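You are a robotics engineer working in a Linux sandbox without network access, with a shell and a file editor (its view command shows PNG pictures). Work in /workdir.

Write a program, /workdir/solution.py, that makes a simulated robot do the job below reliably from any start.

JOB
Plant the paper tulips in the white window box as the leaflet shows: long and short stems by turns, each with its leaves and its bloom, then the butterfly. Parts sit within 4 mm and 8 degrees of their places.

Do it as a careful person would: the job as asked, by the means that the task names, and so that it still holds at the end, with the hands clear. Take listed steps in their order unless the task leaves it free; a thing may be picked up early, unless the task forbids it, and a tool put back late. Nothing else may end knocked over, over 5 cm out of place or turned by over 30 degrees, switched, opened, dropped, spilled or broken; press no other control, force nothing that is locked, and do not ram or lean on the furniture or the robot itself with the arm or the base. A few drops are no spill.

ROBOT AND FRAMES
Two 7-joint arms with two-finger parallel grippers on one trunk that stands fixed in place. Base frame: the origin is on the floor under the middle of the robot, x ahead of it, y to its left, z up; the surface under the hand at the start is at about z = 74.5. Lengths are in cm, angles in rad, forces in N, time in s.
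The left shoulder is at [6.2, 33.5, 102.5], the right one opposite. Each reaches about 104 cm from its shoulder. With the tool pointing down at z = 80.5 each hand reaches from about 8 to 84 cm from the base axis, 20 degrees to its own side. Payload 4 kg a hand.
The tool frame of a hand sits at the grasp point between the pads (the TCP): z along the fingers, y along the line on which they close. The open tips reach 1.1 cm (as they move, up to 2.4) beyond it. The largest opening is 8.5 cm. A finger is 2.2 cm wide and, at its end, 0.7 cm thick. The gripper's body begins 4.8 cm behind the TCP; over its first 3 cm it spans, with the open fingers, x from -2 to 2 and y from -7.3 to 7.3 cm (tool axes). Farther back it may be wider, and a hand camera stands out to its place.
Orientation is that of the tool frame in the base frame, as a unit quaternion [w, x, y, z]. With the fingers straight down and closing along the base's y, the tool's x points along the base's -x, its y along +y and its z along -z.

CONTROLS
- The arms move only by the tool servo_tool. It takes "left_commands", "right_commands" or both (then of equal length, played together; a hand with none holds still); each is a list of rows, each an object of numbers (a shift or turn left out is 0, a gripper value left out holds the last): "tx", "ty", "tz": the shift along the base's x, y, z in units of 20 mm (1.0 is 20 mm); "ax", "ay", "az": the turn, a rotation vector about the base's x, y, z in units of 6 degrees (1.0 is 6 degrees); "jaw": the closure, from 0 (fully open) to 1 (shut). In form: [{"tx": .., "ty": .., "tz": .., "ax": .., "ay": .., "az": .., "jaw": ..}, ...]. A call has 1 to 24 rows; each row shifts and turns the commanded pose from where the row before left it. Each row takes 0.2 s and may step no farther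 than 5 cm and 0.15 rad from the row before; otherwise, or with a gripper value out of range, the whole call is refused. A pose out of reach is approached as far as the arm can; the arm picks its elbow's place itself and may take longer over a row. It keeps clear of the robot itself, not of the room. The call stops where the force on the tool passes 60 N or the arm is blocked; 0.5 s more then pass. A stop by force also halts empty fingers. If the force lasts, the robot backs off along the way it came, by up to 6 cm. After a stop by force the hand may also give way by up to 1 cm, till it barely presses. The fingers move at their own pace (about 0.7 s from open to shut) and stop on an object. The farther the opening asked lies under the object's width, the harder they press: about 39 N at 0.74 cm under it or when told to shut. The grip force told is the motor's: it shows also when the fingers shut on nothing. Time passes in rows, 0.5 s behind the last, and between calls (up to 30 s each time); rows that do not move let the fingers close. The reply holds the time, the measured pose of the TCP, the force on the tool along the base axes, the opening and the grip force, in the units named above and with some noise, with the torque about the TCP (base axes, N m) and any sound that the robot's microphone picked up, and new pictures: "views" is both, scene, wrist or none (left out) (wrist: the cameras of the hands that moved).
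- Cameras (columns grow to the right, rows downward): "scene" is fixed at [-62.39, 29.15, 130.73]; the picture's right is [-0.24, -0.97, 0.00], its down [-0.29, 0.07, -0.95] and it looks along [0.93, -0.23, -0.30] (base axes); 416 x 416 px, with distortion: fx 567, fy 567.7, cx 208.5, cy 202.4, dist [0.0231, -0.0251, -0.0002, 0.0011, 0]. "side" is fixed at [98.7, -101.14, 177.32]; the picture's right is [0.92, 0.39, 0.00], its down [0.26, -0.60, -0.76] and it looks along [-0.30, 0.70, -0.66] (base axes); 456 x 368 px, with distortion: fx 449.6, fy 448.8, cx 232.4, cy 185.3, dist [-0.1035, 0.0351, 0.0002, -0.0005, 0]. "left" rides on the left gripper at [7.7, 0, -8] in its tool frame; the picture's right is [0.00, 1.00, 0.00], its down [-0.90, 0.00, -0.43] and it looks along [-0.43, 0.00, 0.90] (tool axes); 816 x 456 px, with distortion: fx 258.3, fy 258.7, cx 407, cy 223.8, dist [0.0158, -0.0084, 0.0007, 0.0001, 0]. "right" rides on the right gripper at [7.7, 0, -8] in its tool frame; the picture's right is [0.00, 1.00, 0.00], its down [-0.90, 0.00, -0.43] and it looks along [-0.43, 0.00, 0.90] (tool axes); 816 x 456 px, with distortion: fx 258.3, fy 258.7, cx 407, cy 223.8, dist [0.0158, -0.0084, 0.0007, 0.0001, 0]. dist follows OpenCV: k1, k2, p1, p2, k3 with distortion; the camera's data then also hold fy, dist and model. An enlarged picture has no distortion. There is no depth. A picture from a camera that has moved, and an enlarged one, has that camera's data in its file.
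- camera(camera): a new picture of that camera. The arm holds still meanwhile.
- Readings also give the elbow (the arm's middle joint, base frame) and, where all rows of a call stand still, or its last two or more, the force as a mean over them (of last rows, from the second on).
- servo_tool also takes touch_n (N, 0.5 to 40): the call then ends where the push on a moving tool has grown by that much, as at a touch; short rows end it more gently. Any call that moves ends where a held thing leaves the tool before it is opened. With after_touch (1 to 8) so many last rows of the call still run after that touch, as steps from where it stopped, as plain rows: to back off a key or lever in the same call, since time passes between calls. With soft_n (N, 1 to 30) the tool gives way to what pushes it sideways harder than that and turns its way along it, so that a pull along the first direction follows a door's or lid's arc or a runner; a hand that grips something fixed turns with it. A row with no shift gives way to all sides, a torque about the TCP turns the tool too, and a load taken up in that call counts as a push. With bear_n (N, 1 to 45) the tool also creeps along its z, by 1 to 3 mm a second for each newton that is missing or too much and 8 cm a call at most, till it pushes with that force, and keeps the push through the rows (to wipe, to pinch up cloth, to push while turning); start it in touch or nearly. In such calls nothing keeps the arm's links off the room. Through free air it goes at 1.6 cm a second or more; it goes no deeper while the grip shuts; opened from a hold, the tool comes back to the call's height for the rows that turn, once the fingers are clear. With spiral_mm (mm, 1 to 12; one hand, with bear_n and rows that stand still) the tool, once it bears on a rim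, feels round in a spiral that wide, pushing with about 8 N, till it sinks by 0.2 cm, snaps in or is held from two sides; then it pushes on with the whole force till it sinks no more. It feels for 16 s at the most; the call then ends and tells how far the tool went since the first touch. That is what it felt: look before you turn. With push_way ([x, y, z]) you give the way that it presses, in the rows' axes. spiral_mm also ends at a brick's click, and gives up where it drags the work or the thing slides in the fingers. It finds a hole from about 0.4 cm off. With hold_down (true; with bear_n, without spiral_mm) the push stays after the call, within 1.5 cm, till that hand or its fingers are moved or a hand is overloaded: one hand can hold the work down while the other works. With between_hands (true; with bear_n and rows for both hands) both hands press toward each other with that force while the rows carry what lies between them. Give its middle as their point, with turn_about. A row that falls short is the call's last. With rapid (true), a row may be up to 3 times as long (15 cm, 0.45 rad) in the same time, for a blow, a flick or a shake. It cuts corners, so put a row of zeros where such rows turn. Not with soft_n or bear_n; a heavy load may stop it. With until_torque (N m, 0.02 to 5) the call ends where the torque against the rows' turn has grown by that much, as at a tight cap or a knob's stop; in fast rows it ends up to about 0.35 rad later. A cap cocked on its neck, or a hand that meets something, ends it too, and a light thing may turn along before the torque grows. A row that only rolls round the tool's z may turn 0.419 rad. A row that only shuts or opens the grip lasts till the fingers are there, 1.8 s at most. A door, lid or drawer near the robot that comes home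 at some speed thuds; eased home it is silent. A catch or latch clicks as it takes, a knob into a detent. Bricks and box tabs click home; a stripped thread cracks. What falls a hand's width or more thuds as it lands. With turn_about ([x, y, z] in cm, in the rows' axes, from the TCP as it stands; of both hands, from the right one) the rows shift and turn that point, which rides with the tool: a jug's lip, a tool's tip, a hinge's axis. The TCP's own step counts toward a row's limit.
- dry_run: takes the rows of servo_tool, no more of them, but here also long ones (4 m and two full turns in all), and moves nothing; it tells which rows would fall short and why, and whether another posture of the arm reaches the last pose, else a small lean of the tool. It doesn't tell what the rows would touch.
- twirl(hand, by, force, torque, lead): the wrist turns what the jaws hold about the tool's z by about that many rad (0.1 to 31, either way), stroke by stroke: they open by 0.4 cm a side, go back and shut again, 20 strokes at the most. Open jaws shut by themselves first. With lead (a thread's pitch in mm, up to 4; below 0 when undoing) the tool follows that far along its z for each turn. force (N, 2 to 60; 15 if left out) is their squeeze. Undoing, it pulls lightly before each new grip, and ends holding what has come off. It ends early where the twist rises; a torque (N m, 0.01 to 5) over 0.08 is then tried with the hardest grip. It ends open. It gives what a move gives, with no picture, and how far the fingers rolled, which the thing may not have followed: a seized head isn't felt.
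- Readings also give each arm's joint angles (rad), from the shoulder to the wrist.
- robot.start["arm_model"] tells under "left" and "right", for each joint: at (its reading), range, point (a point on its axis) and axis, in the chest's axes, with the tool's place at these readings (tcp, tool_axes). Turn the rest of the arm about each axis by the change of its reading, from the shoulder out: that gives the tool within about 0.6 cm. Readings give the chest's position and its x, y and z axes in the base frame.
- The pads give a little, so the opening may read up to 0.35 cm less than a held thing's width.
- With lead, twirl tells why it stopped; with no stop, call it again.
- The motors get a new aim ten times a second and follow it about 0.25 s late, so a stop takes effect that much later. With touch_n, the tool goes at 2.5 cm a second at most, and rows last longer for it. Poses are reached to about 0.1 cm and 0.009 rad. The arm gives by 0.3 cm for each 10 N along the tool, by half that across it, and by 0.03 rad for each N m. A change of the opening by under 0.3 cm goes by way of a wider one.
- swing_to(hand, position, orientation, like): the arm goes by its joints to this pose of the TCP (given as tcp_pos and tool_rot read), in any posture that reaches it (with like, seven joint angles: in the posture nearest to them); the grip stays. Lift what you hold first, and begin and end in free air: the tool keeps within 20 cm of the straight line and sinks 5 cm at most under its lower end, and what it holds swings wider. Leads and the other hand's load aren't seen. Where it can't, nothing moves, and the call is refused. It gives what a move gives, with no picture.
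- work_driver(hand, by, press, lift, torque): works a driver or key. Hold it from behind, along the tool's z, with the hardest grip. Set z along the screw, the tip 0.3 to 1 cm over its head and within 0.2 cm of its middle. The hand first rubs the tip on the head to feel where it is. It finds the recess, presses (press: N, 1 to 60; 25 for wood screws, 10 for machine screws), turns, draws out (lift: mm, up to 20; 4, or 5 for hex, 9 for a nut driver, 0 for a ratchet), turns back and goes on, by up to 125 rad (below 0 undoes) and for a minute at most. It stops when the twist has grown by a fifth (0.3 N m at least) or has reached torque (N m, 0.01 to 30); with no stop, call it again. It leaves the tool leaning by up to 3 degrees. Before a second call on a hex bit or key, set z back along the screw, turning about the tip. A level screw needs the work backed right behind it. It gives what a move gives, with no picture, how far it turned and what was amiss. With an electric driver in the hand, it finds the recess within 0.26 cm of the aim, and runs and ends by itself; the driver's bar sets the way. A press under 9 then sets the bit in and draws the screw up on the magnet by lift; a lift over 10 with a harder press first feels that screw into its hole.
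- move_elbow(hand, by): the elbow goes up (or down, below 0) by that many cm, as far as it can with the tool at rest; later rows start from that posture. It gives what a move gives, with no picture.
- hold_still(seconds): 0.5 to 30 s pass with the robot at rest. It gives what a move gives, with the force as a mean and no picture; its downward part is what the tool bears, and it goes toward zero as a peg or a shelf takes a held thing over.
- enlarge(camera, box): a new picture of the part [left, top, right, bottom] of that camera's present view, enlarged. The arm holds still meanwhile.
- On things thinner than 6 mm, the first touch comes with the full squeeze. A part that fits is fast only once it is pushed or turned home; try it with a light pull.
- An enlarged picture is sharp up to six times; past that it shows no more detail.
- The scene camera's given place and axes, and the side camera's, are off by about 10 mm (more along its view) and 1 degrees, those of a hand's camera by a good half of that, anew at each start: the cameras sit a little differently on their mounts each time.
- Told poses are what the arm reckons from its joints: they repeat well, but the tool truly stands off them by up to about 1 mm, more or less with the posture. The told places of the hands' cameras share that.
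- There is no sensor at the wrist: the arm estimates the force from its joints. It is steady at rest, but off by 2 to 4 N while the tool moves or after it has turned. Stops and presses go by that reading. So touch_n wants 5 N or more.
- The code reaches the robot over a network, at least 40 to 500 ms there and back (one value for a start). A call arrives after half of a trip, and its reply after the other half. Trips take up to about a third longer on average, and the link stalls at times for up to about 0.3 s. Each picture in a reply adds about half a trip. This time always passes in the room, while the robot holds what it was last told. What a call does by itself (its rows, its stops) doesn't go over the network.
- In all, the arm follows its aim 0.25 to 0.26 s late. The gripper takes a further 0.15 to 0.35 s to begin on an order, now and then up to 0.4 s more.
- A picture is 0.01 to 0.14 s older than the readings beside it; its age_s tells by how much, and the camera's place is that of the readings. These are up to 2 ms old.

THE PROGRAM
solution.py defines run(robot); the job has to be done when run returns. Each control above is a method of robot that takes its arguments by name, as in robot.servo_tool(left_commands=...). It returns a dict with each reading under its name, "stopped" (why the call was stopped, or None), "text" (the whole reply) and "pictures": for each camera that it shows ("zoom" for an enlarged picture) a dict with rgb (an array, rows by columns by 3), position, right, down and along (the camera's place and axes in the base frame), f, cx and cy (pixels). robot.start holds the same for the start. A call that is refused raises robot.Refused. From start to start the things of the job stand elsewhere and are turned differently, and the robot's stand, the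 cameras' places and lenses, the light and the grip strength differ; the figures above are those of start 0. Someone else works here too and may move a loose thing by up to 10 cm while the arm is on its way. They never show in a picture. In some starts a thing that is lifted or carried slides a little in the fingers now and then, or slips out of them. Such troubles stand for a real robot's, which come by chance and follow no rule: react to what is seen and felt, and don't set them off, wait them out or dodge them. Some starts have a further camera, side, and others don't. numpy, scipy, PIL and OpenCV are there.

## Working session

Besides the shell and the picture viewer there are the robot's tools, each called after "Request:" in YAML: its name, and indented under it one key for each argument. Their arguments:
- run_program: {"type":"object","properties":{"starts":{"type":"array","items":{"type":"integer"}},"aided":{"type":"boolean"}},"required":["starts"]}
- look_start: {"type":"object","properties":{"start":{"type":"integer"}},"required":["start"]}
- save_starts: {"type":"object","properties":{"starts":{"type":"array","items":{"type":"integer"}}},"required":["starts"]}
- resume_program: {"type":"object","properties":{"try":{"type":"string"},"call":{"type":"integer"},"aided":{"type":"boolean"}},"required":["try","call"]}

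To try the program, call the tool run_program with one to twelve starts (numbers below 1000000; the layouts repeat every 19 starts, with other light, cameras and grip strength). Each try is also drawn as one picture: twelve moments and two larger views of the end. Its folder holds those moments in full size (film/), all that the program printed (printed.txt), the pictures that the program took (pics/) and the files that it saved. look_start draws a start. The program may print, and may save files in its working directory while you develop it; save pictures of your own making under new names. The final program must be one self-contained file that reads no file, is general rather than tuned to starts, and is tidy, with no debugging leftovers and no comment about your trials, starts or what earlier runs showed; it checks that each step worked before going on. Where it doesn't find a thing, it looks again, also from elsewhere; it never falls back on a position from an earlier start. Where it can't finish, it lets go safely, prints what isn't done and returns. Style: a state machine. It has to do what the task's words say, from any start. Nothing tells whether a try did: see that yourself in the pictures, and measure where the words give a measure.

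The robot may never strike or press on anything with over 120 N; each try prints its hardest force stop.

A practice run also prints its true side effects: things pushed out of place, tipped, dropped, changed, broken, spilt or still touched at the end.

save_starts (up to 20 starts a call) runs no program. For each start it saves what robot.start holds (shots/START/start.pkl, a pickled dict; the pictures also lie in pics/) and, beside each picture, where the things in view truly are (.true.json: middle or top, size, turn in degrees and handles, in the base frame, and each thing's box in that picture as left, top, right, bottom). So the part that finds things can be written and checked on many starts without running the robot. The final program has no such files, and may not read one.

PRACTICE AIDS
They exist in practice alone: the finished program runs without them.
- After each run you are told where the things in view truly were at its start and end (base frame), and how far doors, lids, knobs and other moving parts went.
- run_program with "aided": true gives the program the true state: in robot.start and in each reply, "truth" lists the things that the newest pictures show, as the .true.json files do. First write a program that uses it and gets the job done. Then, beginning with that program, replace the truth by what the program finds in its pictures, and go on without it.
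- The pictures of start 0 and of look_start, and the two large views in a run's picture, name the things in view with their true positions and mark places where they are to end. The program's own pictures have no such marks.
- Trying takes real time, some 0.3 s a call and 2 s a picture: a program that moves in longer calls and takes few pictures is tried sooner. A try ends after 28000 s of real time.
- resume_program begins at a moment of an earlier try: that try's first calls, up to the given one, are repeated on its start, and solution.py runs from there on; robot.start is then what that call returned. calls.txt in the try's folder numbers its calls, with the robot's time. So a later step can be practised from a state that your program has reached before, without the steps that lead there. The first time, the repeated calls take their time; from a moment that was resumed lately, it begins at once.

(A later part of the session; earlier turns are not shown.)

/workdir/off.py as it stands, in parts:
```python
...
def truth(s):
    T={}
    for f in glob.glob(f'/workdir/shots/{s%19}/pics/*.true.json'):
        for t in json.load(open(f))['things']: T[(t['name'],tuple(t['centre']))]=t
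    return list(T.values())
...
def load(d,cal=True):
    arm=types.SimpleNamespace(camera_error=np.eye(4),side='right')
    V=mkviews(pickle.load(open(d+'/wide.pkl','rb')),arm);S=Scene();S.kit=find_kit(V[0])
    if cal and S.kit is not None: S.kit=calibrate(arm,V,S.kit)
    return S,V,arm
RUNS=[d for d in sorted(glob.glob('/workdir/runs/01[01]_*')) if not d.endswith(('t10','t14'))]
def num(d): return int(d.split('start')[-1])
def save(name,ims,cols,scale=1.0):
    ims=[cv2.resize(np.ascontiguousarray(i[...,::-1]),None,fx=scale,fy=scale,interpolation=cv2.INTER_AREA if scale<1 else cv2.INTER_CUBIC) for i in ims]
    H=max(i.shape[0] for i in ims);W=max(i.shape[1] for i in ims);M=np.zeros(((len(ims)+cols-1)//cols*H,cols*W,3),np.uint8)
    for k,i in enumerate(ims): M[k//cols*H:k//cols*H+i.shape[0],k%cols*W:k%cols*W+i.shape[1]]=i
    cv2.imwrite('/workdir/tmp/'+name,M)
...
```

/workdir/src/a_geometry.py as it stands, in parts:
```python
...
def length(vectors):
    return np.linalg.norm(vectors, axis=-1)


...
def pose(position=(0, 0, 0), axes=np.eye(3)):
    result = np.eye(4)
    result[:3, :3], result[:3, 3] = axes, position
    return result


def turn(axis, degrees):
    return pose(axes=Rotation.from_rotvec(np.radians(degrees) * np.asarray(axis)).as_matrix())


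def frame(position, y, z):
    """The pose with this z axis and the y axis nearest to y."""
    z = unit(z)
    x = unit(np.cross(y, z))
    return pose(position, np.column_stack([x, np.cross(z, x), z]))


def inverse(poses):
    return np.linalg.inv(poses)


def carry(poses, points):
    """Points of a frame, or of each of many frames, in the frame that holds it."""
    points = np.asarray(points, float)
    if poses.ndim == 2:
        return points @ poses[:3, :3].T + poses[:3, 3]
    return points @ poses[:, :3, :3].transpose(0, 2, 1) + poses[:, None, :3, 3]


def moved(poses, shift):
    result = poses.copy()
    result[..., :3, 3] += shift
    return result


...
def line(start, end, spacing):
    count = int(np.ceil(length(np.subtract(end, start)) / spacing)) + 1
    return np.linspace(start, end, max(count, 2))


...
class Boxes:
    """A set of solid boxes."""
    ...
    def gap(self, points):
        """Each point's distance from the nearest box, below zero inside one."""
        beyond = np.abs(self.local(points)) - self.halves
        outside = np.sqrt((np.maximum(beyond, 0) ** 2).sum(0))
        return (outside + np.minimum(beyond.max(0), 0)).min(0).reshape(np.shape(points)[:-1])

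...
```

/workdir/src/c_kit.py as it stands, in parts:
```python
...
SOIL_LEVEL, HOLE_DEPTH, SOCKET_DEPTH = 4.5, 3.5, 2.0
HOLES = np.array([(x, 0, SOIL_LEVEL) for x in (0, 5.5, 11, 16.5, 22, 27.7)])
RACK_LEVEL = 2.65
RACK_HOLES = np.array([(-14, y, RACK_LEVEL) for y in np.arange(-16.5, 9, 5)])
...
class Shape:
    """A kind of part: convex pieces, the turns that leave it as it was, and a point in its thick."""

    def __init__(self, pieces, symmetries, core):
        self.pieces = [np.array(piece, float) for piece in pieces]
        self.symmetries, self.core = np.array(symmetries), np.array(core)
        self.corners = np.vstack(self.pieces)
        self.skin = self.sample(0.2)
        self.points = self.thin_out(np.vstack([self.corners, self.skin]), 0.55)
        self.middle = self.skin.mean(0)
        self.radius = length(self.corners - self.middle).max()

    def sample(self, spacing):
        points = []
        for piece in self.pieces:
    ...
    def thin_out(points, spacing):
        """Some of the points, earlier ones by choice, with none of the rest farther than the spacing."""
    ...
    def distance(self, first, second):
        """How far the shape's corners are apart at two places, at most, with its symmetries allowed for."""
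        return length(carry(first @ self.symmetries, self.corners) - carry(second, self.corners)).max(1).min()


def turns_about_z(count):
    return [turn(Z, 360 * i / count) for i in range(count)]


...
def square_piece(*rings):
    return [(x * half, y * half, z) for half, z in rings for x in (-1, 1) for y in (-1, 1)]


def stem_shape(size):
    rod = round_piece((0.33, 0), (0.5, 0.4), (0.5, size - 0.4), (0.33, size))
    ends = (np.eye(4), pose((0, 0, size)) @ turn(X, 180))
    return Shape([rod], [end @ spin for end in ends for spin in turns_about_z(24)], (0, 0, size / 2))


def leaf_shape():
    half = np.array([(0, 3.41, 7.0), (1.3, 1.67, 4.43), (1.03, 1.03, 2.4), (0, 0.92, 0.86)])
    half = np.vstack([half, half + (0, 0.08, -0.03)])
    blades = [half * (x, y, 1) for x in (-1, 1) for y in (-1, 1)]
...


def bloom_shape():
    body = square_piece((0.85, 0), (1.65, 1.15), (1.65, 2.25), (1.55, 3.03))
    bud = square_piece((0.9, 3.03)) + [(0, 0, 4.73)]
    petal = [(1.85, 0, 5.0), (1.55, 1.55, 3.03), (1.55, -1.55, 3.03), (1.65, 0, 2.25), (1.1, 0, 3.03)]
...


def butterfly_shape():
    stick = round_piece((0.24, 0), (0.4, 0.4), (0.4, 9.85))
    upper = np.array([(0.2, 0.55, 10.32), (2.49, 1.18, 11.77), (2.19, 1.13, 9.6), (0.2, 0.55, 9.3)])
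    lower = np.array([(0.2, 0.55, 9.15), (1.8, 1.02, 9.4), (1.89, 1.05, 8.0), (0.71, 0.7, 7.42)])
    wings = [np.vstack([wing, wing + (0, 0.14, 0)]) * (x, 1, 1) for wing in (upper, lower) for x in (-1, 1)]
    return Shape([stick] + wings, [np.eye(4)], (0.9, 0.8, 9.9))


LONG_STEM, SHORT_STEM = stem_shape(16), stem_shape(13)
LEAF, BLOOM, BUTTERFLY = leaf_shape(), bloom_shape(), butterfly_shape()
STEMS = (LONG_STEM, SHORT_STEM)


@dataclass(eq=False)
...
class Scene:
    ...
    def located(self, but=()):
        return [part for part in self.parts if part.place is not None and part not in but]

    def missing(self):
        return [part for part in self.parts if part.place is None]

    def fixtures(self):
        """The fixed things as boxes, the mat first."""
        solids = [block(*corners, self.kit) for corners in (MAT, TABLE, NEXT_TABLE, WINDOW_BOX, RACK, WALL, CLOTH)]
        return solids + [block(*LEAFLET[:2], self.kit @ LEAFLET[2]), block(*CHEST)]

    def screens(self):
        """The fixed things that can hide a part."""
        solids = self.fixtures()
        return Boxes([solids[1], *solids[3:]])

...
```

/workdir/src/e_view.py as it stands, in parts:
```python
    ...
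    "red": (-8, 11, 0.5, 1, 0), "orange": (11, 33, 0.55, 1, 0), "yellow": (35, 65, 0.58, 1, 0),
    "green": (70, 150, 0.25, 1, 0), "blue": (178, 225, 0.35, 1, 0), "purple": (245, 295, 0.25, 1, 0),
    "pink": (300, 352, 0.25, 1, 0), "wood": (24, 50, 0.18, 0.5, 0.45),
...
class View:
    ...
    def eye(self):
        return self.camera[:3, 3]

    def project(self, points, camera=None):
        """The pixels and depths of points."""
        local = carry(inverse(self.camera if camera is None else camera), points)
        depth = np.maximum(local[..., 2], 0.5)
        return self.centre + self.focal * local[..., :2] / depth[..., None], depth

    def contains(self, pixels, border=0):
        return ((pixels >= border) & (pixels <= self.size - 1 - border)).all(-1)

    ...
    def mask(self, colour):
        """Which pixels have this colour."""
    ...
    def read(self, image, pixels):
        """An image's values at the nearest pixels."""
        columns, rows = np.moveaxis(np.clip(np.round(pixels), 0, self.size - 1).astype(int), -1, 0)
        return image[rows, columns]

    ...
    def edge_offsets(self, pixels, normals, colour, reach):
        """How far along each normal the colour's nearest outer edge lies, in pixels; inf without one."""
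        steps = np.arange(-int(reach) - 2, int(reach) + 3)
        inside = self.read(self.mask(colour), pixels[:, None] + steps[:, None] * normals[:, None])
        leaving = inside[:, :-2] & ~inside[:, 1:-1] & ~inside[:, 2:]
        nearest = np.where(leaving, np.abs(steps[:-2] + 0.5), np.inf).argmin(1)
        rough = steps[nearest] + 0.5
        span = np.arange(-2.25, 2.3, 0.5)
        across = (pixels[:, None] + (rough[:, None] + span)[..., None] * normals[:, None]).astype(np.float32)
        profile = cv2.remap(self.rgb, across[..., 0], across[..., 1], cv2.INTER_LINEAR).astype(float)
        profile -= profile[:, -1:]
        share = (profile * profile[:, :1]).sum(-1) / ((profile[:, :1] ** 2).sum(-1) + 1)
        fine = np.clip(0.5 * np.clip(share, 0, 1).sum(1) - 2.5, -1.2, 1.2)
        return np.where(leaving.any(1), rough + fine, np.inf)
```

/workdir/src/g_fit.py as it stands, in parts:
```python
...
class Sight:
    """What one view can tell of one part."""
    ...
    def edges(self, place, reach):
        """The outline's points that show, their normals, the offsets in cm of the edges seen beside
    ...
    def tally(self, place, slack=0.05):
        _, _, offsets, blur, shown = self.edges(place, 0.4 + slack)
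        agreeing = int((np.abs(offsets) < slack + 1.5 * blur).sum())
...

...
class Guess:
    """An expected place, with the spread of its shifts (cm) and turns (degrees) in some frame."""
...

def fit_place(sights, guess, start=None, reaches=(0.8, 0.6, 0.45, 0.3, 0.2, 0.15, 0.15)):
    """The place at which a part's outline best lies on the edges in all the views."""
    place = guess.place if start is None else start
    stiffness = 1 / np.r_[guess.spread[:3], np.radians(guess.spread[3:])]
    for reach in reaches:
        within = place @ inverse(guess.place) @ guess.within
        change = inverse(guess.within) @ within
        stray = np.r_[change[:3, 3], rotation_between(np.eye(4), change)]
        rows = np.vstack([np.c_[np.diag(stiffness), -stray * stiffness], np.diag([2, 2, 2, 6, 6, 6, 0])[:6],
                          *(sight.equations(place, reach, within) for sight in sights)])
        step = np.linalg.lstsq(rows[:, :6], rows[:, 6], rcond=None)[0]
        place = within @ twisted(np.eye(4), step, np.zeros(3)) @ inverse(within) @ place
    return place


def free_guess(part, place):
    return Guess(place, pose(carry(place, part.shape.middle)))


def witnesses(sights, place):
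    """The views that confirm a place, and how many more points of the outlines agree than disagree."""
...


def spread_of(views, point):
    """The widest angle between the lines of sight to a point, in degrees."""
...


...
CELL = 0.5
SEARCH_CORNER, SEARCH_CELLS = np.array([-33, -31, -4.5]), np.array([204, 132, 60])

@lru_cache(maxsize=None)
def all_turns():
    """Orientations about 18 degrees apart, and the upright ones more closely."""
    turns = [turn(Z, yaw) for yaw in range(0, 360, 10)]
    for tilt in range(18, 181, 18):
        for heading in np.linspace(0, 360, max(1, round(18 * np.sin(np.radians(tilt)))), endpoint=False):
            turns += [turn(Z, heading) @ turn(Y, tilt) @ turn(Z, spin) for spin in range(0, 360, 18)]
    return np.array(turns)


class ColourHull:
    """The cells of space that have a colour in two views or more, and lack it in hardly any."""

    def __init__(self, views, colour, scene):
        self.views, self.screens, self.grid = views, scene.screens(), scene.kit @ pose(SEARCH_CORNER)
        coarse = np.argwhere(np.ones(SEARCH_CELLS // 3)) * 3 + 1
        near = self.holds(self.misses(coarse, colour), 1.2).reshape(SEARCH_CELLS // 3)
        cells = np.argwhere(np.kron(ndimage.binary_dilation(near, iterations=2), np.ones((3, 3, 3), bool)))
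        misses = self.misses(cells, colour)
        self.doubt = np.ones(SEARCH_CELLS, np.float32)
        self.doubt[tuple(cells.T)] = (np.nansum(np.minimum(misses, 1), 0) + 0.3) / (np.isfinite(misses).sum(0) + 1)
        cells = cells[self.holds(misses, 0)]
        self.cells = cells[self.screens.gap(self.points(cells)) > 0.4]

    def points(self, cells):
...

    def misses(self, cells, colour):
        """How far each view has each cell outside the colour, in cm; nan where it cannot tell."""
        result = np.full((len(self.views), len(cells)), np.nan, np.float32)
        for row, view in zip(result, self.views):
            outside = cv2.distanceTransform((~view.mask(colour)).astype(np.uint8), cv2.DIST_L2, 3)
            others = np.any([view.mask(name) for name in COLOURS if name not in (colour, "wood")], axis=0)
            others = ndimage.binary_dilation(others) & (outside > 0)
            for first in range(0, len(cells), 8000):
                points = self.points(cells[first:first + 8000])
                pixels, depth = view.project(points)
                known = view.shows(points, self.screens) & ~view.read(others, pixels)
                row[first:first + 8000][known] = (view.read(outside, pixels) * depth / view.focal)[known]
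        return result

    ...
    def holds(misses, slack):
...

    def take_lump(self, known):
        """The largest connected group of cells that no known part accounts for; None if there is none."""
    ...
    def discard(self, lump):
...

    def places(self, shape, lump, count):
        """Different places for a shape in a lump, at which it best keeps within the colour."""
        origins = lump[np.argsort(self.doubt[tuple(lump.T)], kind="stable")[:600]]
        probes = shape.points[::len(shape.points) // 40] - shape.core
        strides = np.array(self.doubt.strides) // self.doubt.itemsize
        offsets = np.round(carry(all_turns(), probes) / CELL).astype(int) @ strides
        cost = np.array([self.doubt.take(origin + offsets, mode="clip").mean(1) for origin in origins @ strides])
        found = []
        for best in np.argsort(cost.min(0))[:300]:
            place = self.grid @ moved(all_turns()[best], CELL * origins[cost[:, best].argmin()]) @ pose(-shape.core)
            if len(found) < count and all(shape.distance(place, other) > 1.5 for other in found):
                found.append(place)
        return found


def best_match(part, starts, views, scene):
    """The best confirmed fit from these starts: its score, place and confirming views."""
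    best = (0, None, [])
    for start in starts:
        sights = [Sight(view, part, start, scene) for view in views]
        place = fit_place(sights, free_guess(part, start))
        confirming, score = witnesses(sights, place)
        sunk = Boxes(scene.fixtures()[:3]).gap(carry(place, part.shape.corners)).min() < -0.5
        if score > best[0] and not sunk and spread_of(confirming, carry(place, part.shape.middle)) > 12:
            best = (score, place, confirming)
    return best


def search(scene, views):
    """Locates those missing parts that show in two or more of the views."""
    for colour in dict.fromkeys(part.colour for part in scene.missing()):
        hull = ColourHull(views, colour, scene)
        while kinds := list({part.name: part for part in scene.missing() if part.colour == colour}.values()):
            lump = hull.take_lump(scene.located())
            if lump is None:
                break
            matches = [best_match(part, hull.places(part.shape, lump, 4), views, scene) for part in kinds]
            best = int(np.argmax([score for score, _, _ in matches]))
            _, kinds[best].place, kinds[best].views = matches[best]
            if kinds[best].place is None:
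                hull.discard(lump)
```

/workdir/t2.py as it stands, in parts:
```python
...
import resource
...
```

```bash
cd /workdir && python - <<'E'
s=open('src/g_fit.py').read()
s=s.replace('''def free_guess(part, place):
    return Guess(place, pose(carry(place, part.shape.middle)))
''','''def resting_guess(part, place, scene):
    """What to expect of a part near this place: that it stands in a hole, stands upright, or neither."""
    if part.shape in STEMS and place[2, 2] < 0:
        place = place @ part.shape.symmetries[-1]
    upright = frame(place[:3, 3], scene.kit[:3, 1] if part.shape in STEMS else place[:3, 1], Z)
    holes = carry(scene.kit, np.vstack([HOLES, RACK_HOLES]))
    nearest = length(holes[:, :2] - carry(place, part.shape.core * Z)[:2]).argmin()
    if part.shape in RODS and place[2, 2] > 0.9 and length((holes[nearest] - place[:3, 3])[:2]) < 2.2:
        foot = holes[nearest] - (HOLE_DEPTH if nearest < len(HOLES) else RACK_LEVEL) * Z
        return Guess(pose(foot, upright[:3, :3]), pose(holes[nearest]), (0.1, 0.1, 0.12, 2, 2, 40))
    if place[2, 2] > 0.99 and place[2, 3] < scene.kit[2, 3] + 0.5:
        return Guess(upright, upright, (2, 2, 2, 0.4, 0.4, 40))
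    return Guess(place, pose(carry(place, part.shape.middle)))


def refit(part, place, sights, scene):
    """The part's place by these sights, starting from a rough one."""
    for reaches in ((0.9, 0.7, 0.5, 0.4), (0.3, 0.2, 0.15, 0.15)):
        place = fit_place(sights, resting_guess(part, place, scene), reaches)
    return place
''')
s=s.replace('''def fit_place(sights, guess, start=None, reaches=(0.8, 0.6, 0.45, 0.3, 0.2, 0.15, 0.15)):''','''def fit_place(sights, guess, reaches, start=None):''')
s=s.replace('''        place = fit_place(sights, free_guess(part, start))
        confirming, score = witnesses(sights, place)
        sunk = Boxes(scene.fixtures()[:3]).gap(carry(place, part.shape.corners)).min() < -0.5
        if score > best[0] and not sunk and spread_of''','''        place = refit(part, start, sights, scene)
        confirming, score = witnesses(sights, place)
        if score > best[0] and spread_of''')
s=s.replace('''        probes = shape.points[::len(shape.points) // 40] - shape.core
''','''        probes = shape.points[~shape.is_wooden(shape.points)]
        probes = probes[::len(probes) // 40 + 1] - shape.core
''')
s=s.replace('''        found = []
        for best in np.argsort(cost.min(0))[:300]:
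            place = self.grid @ moved(all_turns()[best], CELL * origins[cost[:, best].argmin()]) @ pose(-shape.core)
            if len(found)''','''        places, cost = moved(all_turns(), CELL * origins[cost.argmin(0)]) @ pose(-shape.core), cost.min(0)
        if shape is BUTTERFLY:
            stick = carry(places, line((0, 0, 0.5), (0, 0, 7), 1.3))
            misses = np.minimum(self.misses(stick.reshape(-1, 3) / CELL, "wood") / 2, 1)
            cost += 0.5 * np.nan_to_num(misses, nan=0.3).mean(0).reshape(len(places), -1).mean(1)
        found = []
        for place in self.grid @ places[np.argsort(cost)[:300]]:
            if len(found)''')
s=s.replace("probes = shape.points[~shape.is_wooden(shape.points)]","probes = Shape.thin_out(np.vstack(shape.pieces[1:]), 0.3) if shape is BUTTERFLY else shape.points")
s=s.replace("hull.places(part.shape, lump, 4)","hull.places(part.shape, lump)").replace("def places(self, shape, lump, count):","def places(self, shape, lump):").replace("if len(found) < count and","if len(found) < (2 if shape in STEMS else 6) and")
open('src/g_fit.py','w').write(s)
s=open('src/c_kit.py').read()
s=s.replace("STEMS = (LONG_STEM, SHORT_STEM)\n","STEMS = (LONG_STEM, SHORT_STEM)\nRODS = (*STEMS, BUTTERFLY)\n")
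open('src/c_kit.py','w').write(s)
E
export OMP_NUM_THREADS=1; python t2.py 0 > tmp/o0 & python t2.py 1 > tmp/o1; wait; cat tmp/o0 tmp/o1
```

```text
/workdir/runs/010_start0 22.9 missing ['butterfly'] 182
/workdir/runs/011_start1 20.5 missing [] 212
    pink bloom 0.3 tilt 9 0 4 low -0.41
    butterfly 0.12 tilt 83 85 8 low -0.23
/workdir/runs/011_start16 22.2 missing [] 215
    butterfly 0.76 tilt 92 86 3 low -0.34
/workdir/runs/011_start2 23.4 missing [] 215
    butterfly 0.6 tilt 85 86 5 low -1.22
/workdir/runs/011_start8 23.3 missing [] 215
    leaf pair 0.1 tilt 107 107 8 low -2.35
    yellow bloom 0.23 tilt 0 0 4 low 0.21
    pink bloom 0.35 tilt 0 0 7 low 0.32
    purple bloom 0.23 tilt 0 0 5 low 0.19
    butterfly 0.35 tilt 81 79 4 low -0.17
/workdir/runs/010_start3 44.7 missing ['leaf pair', 'butterfly'] 181
/workdir/runs/011_start13 23.6 missing ['butterfly'] 214
    long stem 0.04 tilt 4 3 7 low -0.03
    long stem 0.05 tilt 3 3 6 low -0.00
    leaf pair 0.1 tilt 108 108 7 low -2.47
/workdir/runs/011_start17 26.1 missing ['butterfly'] 214
    red bloom 0.38 tilt 163 0 2 low -0.69
/workdir/runs/011_start7 22.9 missing ['butterfly'] 214
    yellow bloom 36.07 tilt 77 0 4 low -2.27
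/workdir/runs/011_start9 19.8 missing ['butterfly'] 214
    leaf pair 0.13 tilt 106 106 7 low -2.48
```

```bash
cd /workdir && cat >> off.py <<'E'
def found(d):
    S,V,arm=load(d);S.kit,pl=pickle.load(open(f'/workdir/tmp/found{num(d)}.pkl','rb'))
    for p,P in zip(S.parts,pl): p.place=P
    return S,V,arm
def crop(v,S,p,P,c=None,span=9,px=220,masks=True):
    c=carry(P,p.shape.middle) if c is None else c
    q,dep=v.project(c);h=span*v.focal/dep;k=px/2/h
    if not v.contains(q,-10): return None
    M=np.array([[k,0,px/2-k*q[0]],[0,k,px/2-k*q[1]]]);im=cv2.warpAffine(v.rgb,M,(px,px),flags=cv2.INTER_CUBIC)
    if masks:
        m=cv2.warpAffine((v.mask(p.colour)*255+v.mask('wood')*(p.shape is BUTTERFLY)*120).astype(np.uint8),M,(px,px),flags=cv2.INTER_NEAREST)
    if P is not None:
        si=Sight(v,p,P,S);pts,n,o,b,sh=si.edges(P,.45)
        for a,oo,bb in zip(v.project(pts)[0]@M[:,:2].T+M[:,2],o,b): cv2.circle(im,tuple(np.round(a).astype(int).tolist()),1,(255,255,255) if abs(oo)<.05+1.5*bb else (255,0,0),-1)
        t=si.tally(P);cv2.putText(im,'%d/%d %.2f'%(t.agreeing,t.failing,t.shown),(2,12),0,.45,(255,255,0),1)
    return np.vstack([im,np.dstack([m]*3)]) if masks else im
E
cat > t3.py <<'E'
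exec(open('off.py').read())
ims=[]
for s in (0,17,2):
    d=[d for d in RUNS if num(d)==s][0];S,V,arm=found(d);p=S.parts[-1]
    t=[t for t in truth(s) if 'butter' in t['name']][0]
    L=[crop(v,S,p,p.place,np.array(t['centre'])) for v in V];L=[x for x in L if x is not None][:8]
    ims+=L+[L[0]*0]*(8-len(L))
save('a.png',ims,8,0.9)
E
python t3.py
```

```text
(no output)
```

View /workdir/tmp/a.png

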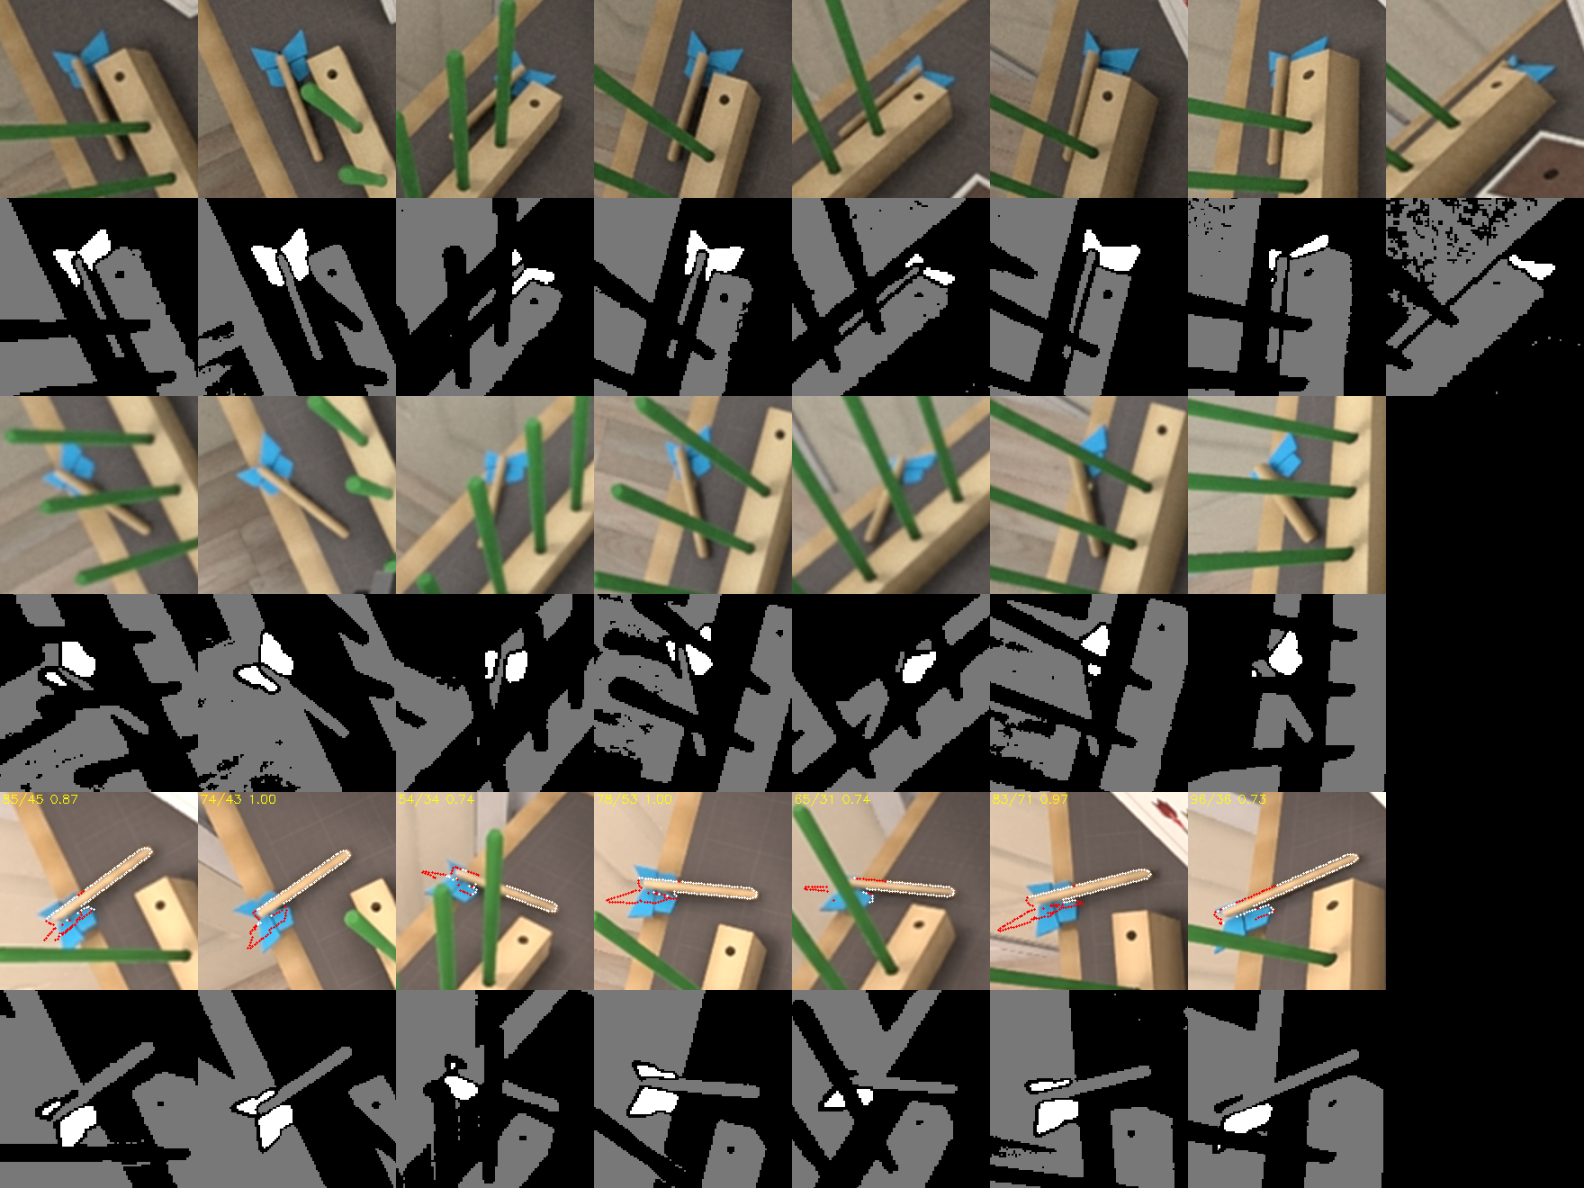

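```bash
cd /workdir && python - <<'E'
s=open('src/c_kit.py').read()
s=s.replace('''    """A kind of part: convex pieces, the turns that leave it as it was, and a point in its thick."""

    def __init__(self, pieces, symmetries, core):
        self.pieces = [np.array(piece, float) for piece in pieces]
        self.symmetries, self.core = np.array(symmetries), np.array(core)
''','''    """A kind of part: its convex pieces, the turns that leave it as it was, a point in its thick,
    and the ways that point down when it rests on a table."""

    def __init__(self, pieces, symmetries, core, downs):
        self.pieces = [np.array(piece, float) for piece in pieces]
        self.symmetries, self.core = np.array(symmetries), np.array(core)
        self.rests = [inverse(frame((0, 0, 0), X + 2 * Y, -np.array(down))) for down in downs]
''')
s=s.replace("(0, 0, size / 2))","(0, 0, size / 2), [-Z, X])")
s=s.replace("    return Shape([square_piece((0.88, 0), (1.03, 2.8))] + blades, turns_about_z(2), (0, 0, 1.5))","    sleeve = square_piece((0.88, 0), (1.03, 2.8))\n    return Shape([sleeve] + blades, turns_about_z(2), (0, 0, 1.5), [-Z, (1, 0, -0.1), (0, 0.94, -0.35)])")
s=s.replace("    return Shape([body, bud] + [carry(spin, petal) for spin in turns_about_z(4)], turns_about_z(4), (0, 0, 2.2))","    petals = [carry(spin, petal) for spin in turns_about_z(4)]\n    return Shape([body, bud] + petals, turns_about_z(4), (0, 0, 2.2), [-Z, (1, 0, -0.05), Z])")
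s=s.replace("[np.eye(4)], (0.9, 0.8, 9.9))","[np.eye(4)], (1.2, 0.9, 10), [(0, 0.99, -0.1), (0.55, -0.83, 0), (-0.55, -0.83, 0)])")
open('src/c_kit.py','w').write(s)

s=open('src/e_view.py').read()
s=s.replace('"blue": (178, 225, 0.35, 1, 0)','"blue": (170, 228, 0.2, 1, 0.25)')
s=s.replace("        return np.where(leaving.any(1), rough + fine, np.inf)","        return np.where(leaving.any(1) & (length(profile[:, 0]) > 20), rough + fine, np.inf)")
open('src/e_view.py','w').write(s)

s=open('src/g_fit.py').read()
i=s.index('@lru_cache(maxsize=None)\ndef all_turns');j=s.index('class ColourHull')
s=s[:i]+'''@lru_cache(maxsize=None)
def all_turns():
    """Orientations about 20 degrees apart."""
    return np.array([turn(Z, heading) @ turn(Y, tilt) @ turn(Z, spin)
                     for tilt in range(10, 180, 20) for spin in range(0, 360, 20)
                     for heading in np.linspace(0, 360, round(18 * np.sin(np.radians(tilt))), endpoint=False)])


'''+s[j:]
i=s.index('    def places(self')
s=s[:i]+'''    def places(self, shape, lump, turns, count):
        """Different places for a shape in a lump, with these turns, at which it best keeps within the colour."""
        origins = lump[np.argsort(self.doubt[tuple(lump.T)], kind="stable")[:400]]
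        probes = Shape.thin_out(np.vstack(shape.pieces[1:]), 0.3) if shape is BUTTERFLY else shape.points
        probes = probes[::len(probes) // 40 + 1] - shape.core
        strides = np.array(self.doubt.strides) // self.doubt.itemsize
        offsets = np.round(carry(turns, probes) / CELL).astype(int) @ strides
        cost = np.array([self.doubt.take(origin + offsets, mode="clip").mean(1) for origin in origins @ strides])
        places, cost = moved(turns, CELL * origins[cost.argmin(0)]) @ pose(-shape.core), cost.min(0)
        if shape is BUTTERFLY:
            stick = carry(places, line((0, 0, 0.5), (0, 0, 7), 1.3))
            misses = np.minimum(self.misses(stick.reshape(-1, 3) / CELL, "wood") / 2, 1)
            cost += 0.5 * np.nan_to_num(misses, nan=0.3).mean(0).reshape(len(places), -1).mean(1)
        found = []
        for place in self.grid @ places[np.argsort(cost)[:100]]:
            if len(found) < count and all(shape.distance(place, other) > 1.5 for other in found):
                found.append(place)
        return found

    def starts(self, shape, lump):
        """Likely places for a shape in a lump: at rest on a table, or leaning anyhow."""
        count = 3 if shape is BUTTERFLY else 1
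        resting = [self.places(shape, lump, np.array(turns_about_z(36)) @ rest, count) for rest in shape.rests]
        return sum(resting, []) + self.places(shape, lump, all_turns(), count + 1)


@dataclass
class Match:
    score: float = 0
    place: np.ndarray = None
    views: list = field(default_factory=list)


def best_match(part, starts, views, scene):
    """The best fit from these starts that views from different sides confirm."""
    def attempt(start):
        sights = [Sight(view, part, start, scene) for view in views]
        place = refit(part, start, sights, scene)
        confirming, score = witnesses(sights, place)
        return Match(score, place, confirming)

    best = max(map(attempt, starts), key=lambda match: match.score)
    if part.shape not in STEMS:
        spun = [best.place @ turn(Z, angle) for angle in (-60, -30, 0, 30, 60)]
        best = max(best, *map(attempt, spun), key=lambda match: match.score)
    confirmed = best.score > 0 and spread_of(best.views, carry(best.place, part.shape.middle)) > 12
    return best if confirmed else Match()


def search(scene, views):
    """Locates those missing parts that show in two or more of the views."""
    scores = dict.fromkeys(scene.missing(), 0)
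    for colour in dict.fromkeys(part.colour for part in scores):
        hull = ColourHull(views, colour, scene)
        for _ in range(16 if colour == "green" else 3):
            lump = hull.take_lump(scene.located())
            wanted = {part.name: part for part in scene.missing() if part.colour == colour}
            if lump is None or not wanted:
                break
            matches = {part: best_match(part, hull.starts(part.shape, lump), views, scene) for part in wanted.values()}
            part, match = max(matches.items(), key=lambda item: item[1].score)
            part.place, part.views = match.place, match.views
            if part.place is None:
                hull.discard(lump)
'''
s=s.replace("        cells = cells[self.holds(misses, 0)]","        cells = cells[self.holds(misses, 0.3 if colour == \"blue\" else 0)]")
s=s.replace('''    scores = dict.fromkeys(scene.missing(), 0)
    for colour in dict.fromkeys(part.colour for part in scores):''','''    for colour in dict.fromkeys(part.colour for part in scene.missing()):''')
open('src/g_fit.py','w').write(s)
E
export OMP_NUM_THREADS=1; python t2.py 0 > tmp/o0 & python t2.py 1 > tmp/o1; wait; cat tmp/o0 tmp/o1
```

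```text
/workdir/runs/010_start0 38.5 missing ['butterfly'] 182
/workdir/runs/011_start1 36.6 missing [] 209
    butterfly 0.12 tilt 83 85 8 low -0.24
/workdir/runs/011_start16 32.7 missing [] 216
    butterfly 0.45 tilt 88 86 5 low -0.18
/workdir/runs/011_start2 32.8 missing [] 216
    butterfly 37.37 tilt 84 86 8 low 2.73
/workdir/runs/011_start8 29.2 missing [] 216
    leaf pair 0.11 tilt 107 107 8 low -2.33
    yellow bloom 0.23 tilt 0 0 4 low 0.21
    pink bloom 0.35 tilt 0 0 7 low 0.32
    purple bloom 0.24 tilt 0 0 5 low 0.19
    butterfly 0.32 tilt 80 79 4 low -0.24
/workdir/runs/010_start3 56.7 missing ['leaf pair', 'butterfly'] 180
/workdir/runs/011_start13 42.4 missing ['butterfly'] 211
    long stem 0.04 tilt 4 3 7 low -0.03
    long stem 0.05 tilt 3 3 6 low -0.00
    leaf pair 0.1 tilt 108 108 7 low -2.48
/workdir/runs/011_start17 27.7 missing [] 211
    butterfly 8.27 tilt 90 88 2 low -3.35
/workdir/runs/011_start7 32.6 missing ['butterfly'] 211
    pink bloom 0.25 tilt 0 0 8 low 0.19
/workdir/runs/011_start9 30.1 missing [] 211
    leaf pair 0.13 tilt 107 106 7 low -2.48
    butterfly 0.09 tilt 88 88 6 low -0.87
```

```bash
cd /workdir && cat > t3.py <<'E'
exec(open('off.py').read())
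ims=[]
for s in (0,3,13,7,17,2):
    d=[d for d in RUNS if num(d)==s][0];S,V,arm=found(d);p=S.parts[-1];p.place=None
    t=[t for t in truth(s) if 'butter' in t['name']][0]
    H=ColourHull(V,'blue',S);L=[]
    for k in range(4):
        l=H.take_lump(S.located())
        if l is None: break
        c=H.points(l).mean(0);print(s,len(l),carry(inverse(S.kit),c),round(length(c-t['centre']),1));H.discard(l)
        if length(c-t['centre'])<6 and not L:
            R=[]
            for st in H.starts(BUTTERFLY,l):
                si=[Sight(v,p,st,S) for v in V];P=refit(p,st,si,S);w,sc=witnesses(si,P);R.append((sc,len(w),P))
            print('   ',[r[:2] for r in R]);P=max(R,key=lambda r:r[0])[2]
            L=[crop(v,S,p,P,np.array(t['centre']),masks=False) for v in V];L=[x for x in L if x is not None][:8]
            ims+=L+[L[0]*0]*(8-len(L))
save('a.png',ims,8,0.9)
E
python t3.py
```

```text
0 513 [-16.86  12.53   1.2 ] 4.2
    [(-488, 0), (-489, 0), (-152, 0), (-550, 0), (-645, 0), (-314, 0), (-538, 0), (-517, 0), (-488, 0), (-396, 0), (-791, 0), (-811, 0), (-675, 0)]
0 22 [21.84 13.91  7.11] 40.8
0 15 [12.07 14.03  7.07] 31.3
0 12 [12.12 17.   12.46] 33.6
3 311 [-17.91  -4.27   1.48] 3.7
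    [(-373, 0), (-422, 0), (-448, 0), (-320, 0), (-331, 0), (-413, 0), (-154, 0), (-106, 0), (-144, 0), (-99, 1), (-236, 0), (-180, 1), (-201, 0)]
3 21 [21.86 14.05  7.02] 45.9
3 20 [12.   14.02  7.15] 37.7
13 1026 [-17.77   2.04   2.28] 3.8
    [(-380, 0), (-298, 0), (-430, 0), (-429, 0), (-391, 0), (-210, 0), (-188, 0), (-346, 0), (-320, 0), (-251, 0), (-460, 0), (-502, 0), (-498, 0)]
13 29 [21.76 13.86  7.29] 38.4
13 19 [11.97 14.03  7.21] 29.6
13 18 [11.97 16.86 12.69] 32.2
7 554 [-22.66  -3.4    0.37] 3.9
    [(-208, 0), (-256, 0), (-206, 0), (-306, 0), (-448, 0), (-470, 0), (-191, 0), (-188, 0), (-353, 0), (-239, 0), (-208, 0), (-188, 0), (-222, 0)]
7 15 [11.9  16.93 12.6 ] 39.6
7 15 [21.8  13.93  7.1 ] 46.2
7 12 [11.96 14.08  7.  ] 37.1
17 477 [-22.87   5.55   0.33] 3.6
    [(-65, 0), (-249, 0), (-262, 0), (-450, 0), (-406, 0), (-374, 0), (-341, 0), (-195, 0), (-202, 0), (-252, 0), (-322, 0), (-377, 0), (-155, 0)]
17 20 [21.85 13.88  7.2 ] 45.8
17 17 [12.   14.    7.12] 36.5
17 16 [12.09 16.91 12.59] 39.0
2 621 [-23.48  12.24   0.6 ] 3.7
    [(-248, 0), (-475, 0), (-482, 0), (-500, 0), (-565, 0), (-531, 0), (-248, 0), (-144, 0), (-347, 0), (-481, 0), (-436, 0), (-474, 0), (-467, 0)]
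2 21 [21.79 13.86  7.17] 42.4
2 15 [12.   14.07  7.07] 32.8
2 14 [12.07 16.96 12.5 ] 34.5
```

View /workdir/tmp/a.png

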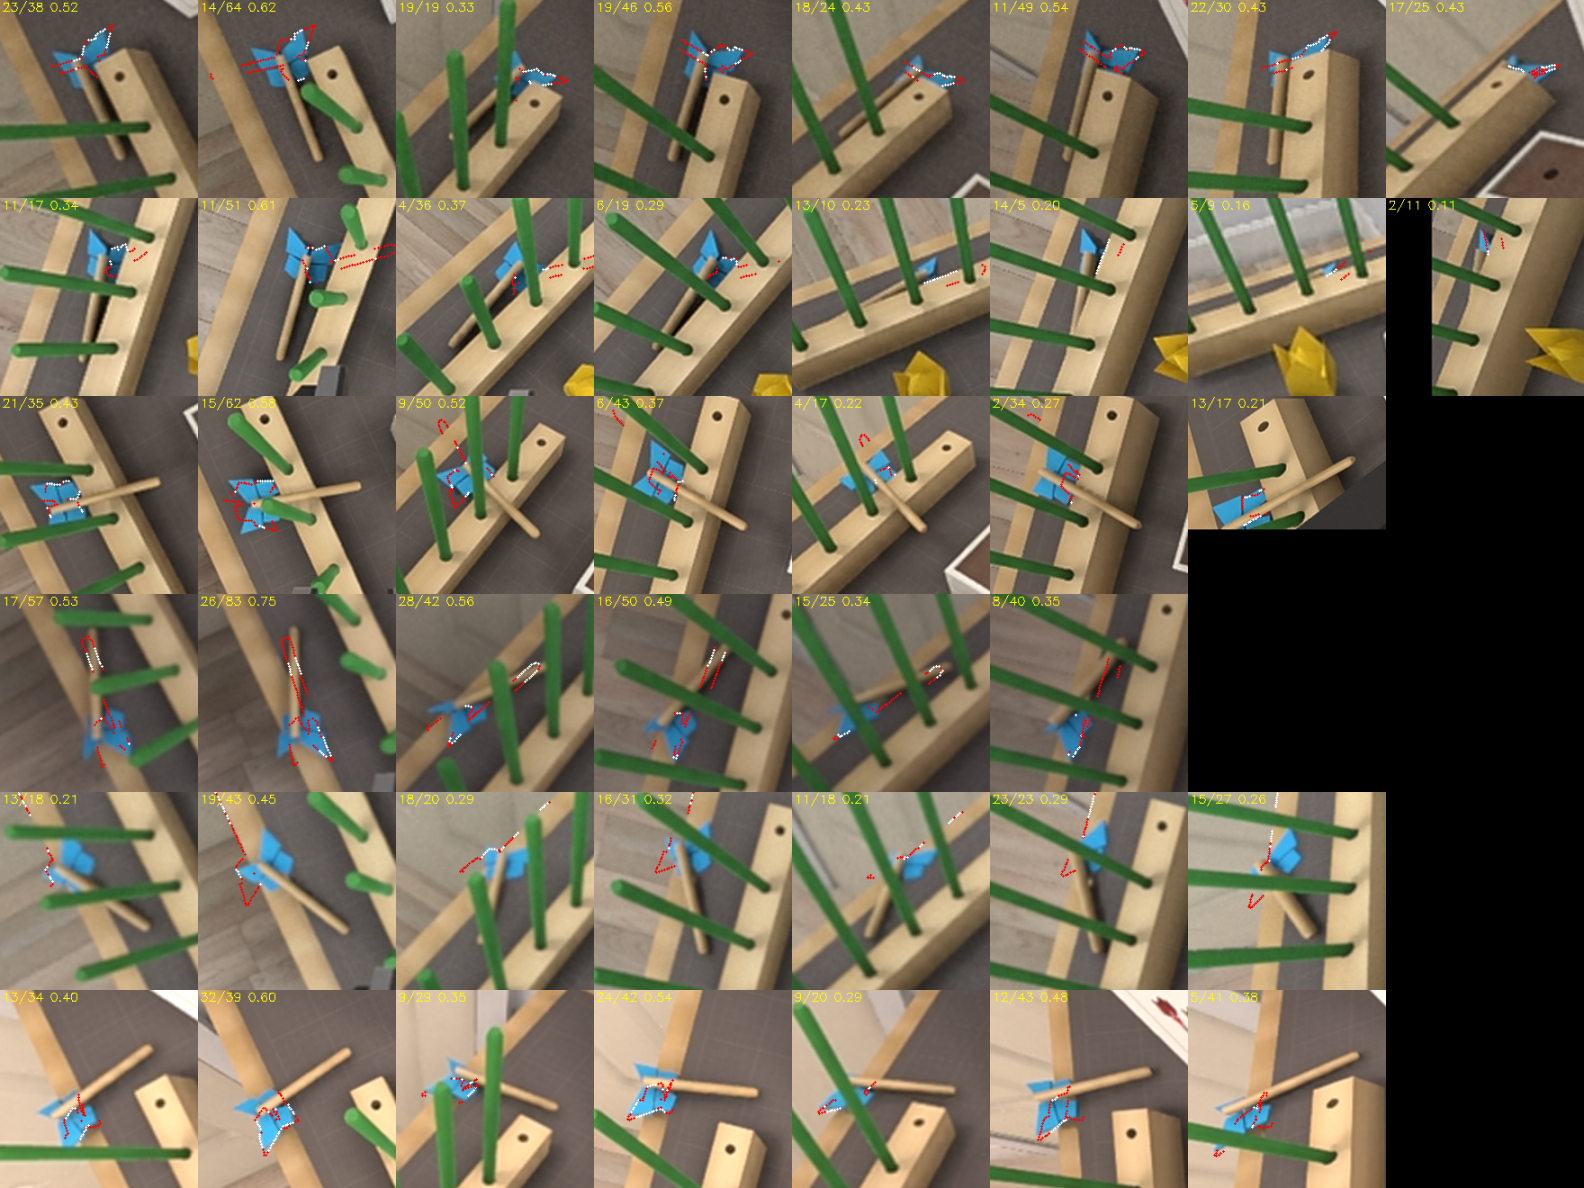

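```bash
cd /workdir && python - <<'E'
s=open('src/c_kit.py').read()
s=s.replace("[np.eye(4)], (1.2, 0.9, 10), [(0, 0.99, -0.1), (0.55, -0.83, 0), (-0.55, -0.83, 0)])","[np.eye(4)], (0, 0.8, 9.7), [-Z, (0, 0.99, -0.1), (0.55, -0.83, 0), (-0.55, -0.83, 0)])")
open('src/c_kit.py','w').write(s)
s=open('src/g_fit.py').read()
s=s.replace('''        self.views, self.screens, self.grid = views, scene.screens(), scene.kit @ pose(SEARCH_CORNER)
''','''        self.views, self.grid = views, scene.kit @ pose(SEARCH_CORNER)
        self.screens, self.solids = scene.screens(), Boxes(scene.fixtures())
''')
s=s.replace('''ndimage.binary_dilation(near, iterations=2)''','''ndimage.binary_dilation(near)''')
s=s.replace('''        misses = self.misses(cells, colour)
        self.doubt''','''        cells = cells[self.solids.gap(self.points(cells)) > -0.3]
        misses = self.misses(cells, colour)
        self.doubt''')
s=s.replace('''        cells = cells[self.holds(misses, 0.3 if colour == "blue" else 0)]
        self.cells = cells[self.screens.gap(self.points(cells)) > 0.4]
''','''        cells = cells[self.holds(misses, 0)]
        self.cells = cells[self.screens.gap(self.points(cells)) > 0.7]
''')
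s=s.replace('''            outside = cv2.distanceTransform((~view.mask(colour)).astype(np.uint8), cv2.DIST_L2, 3)
''','''            own = view.mask(colour)
            if colour == "blue":
                own = ndimage.binary_closing(own, np.ones((11, 11)))
            outside = cv2.distanceTransform((~own).astype(np.uint8), cv2.DIST_L2, 3)
''')
s=s.replace('''        origins = lump[np.argsort(self.doubt[tuple(lump.T)], kind="stable")[:400]]
        probes = Shape.thin_out(np.vstack(shape.pieces[1:]), 0.3) if shape is BUTTERFLY else shape.points
''','''        origins, probes = lump[np.argsort(self.doubt[tuple(lump.T)], kind="stable")[:400]], shape.points
        if shape is BUTTERFLY:
            origins = np.round(lump.mean(0)).astype(int) + np.array(list(product((-1, 0, 1), (-1, 0, 1), range(-2, 3))))
            probes = probes[probes[:, 1] > 0.45]
''')
s=s.replace('''            stick = carry(places, line((0, 0, 0.5), (0, 0, 7), 1.3))
            misses = np.minimum(self.misses(stick.reshape(-1, 3) / CELL, "wood") / 2, 1)
            cost += 0.5 * np.nan_to_num(misses, nan=0.3).mean(0).reshape(len(places), -1).mean(1)
''','''            stick = carry(places, line((0, 0, 0.5), (0, 0, 9), 1.3)).reshape(-1, 3) / CELL
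            misses = np.nan_to_num(np.minimum(self.misses(stick, "wood"), 1), nan=0.3).mean(0)
            cost += 0.3 * (misses + (self.solids.gap(self.points(stick)) < 0)).reshape(len(places), -1).mean(1)
''')
s=s.replace("count = 3 if shape is BUTTERFLY else 1","count = 2 if shape is BUTTERFLY else 1")
open('src/g_fit.py','w').write(s)
E
python t3.py
```

```text
0 274 [-16.77  12.49   1.19] 4.1
    [(-277, 0), (-218, 0), (447, 6), (-540, 0), (-494, 0), (-460, 0), (95, 4), (-107, 0), (-380, 0), (-285, 0), (-825, 0)]
3 195 [-18.04  -4.3    1.17] 3.6
    [(-135, 0), (-137, 0), (-435, 0), (344, 6), (-134, 0), (-451, 0), (-460, 0), (-551, 0), (338, 6), (-406, 0), (-428, 0)]
13 720 [-17.73   1.95   2.35] 3.7
    [(-93, 0), (-124, 0), (-288, 0), (-419, 0), (-391, 0), (-478, 0), (-165, 0), (-412, 0), (-161, 0), (-261, 0), (-187, 0)]
7 312 [-22.5   -3.41   0.5 ] 3.9
    [(-271, 0), (-91, 0), (296, 6), (290, 6), (-538, 0), (-457, 0), (-314, 0), (-434, 0), (-205, 0), (269, 6), (-255, 0)]
17 325 [-22.66   5.51   0.41] 3.6
    [(-286, 0), (-273, 0), (-244, 0), (301, 7), (-430, 0), (-443, 0), (-393, 0), (-341, 0), (-225, 0), (-194, 0), (-294, 0)]
2 388 [-23.38  12.19   0.62] 3.7
    [(-263, 0), (-226, 0), (-429, 0), (-481, 0), (-492, 0), (-511, 0), (-446, 0), (-392, 0), (-409, 0), (-475, 0), (-428, 0)]
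```

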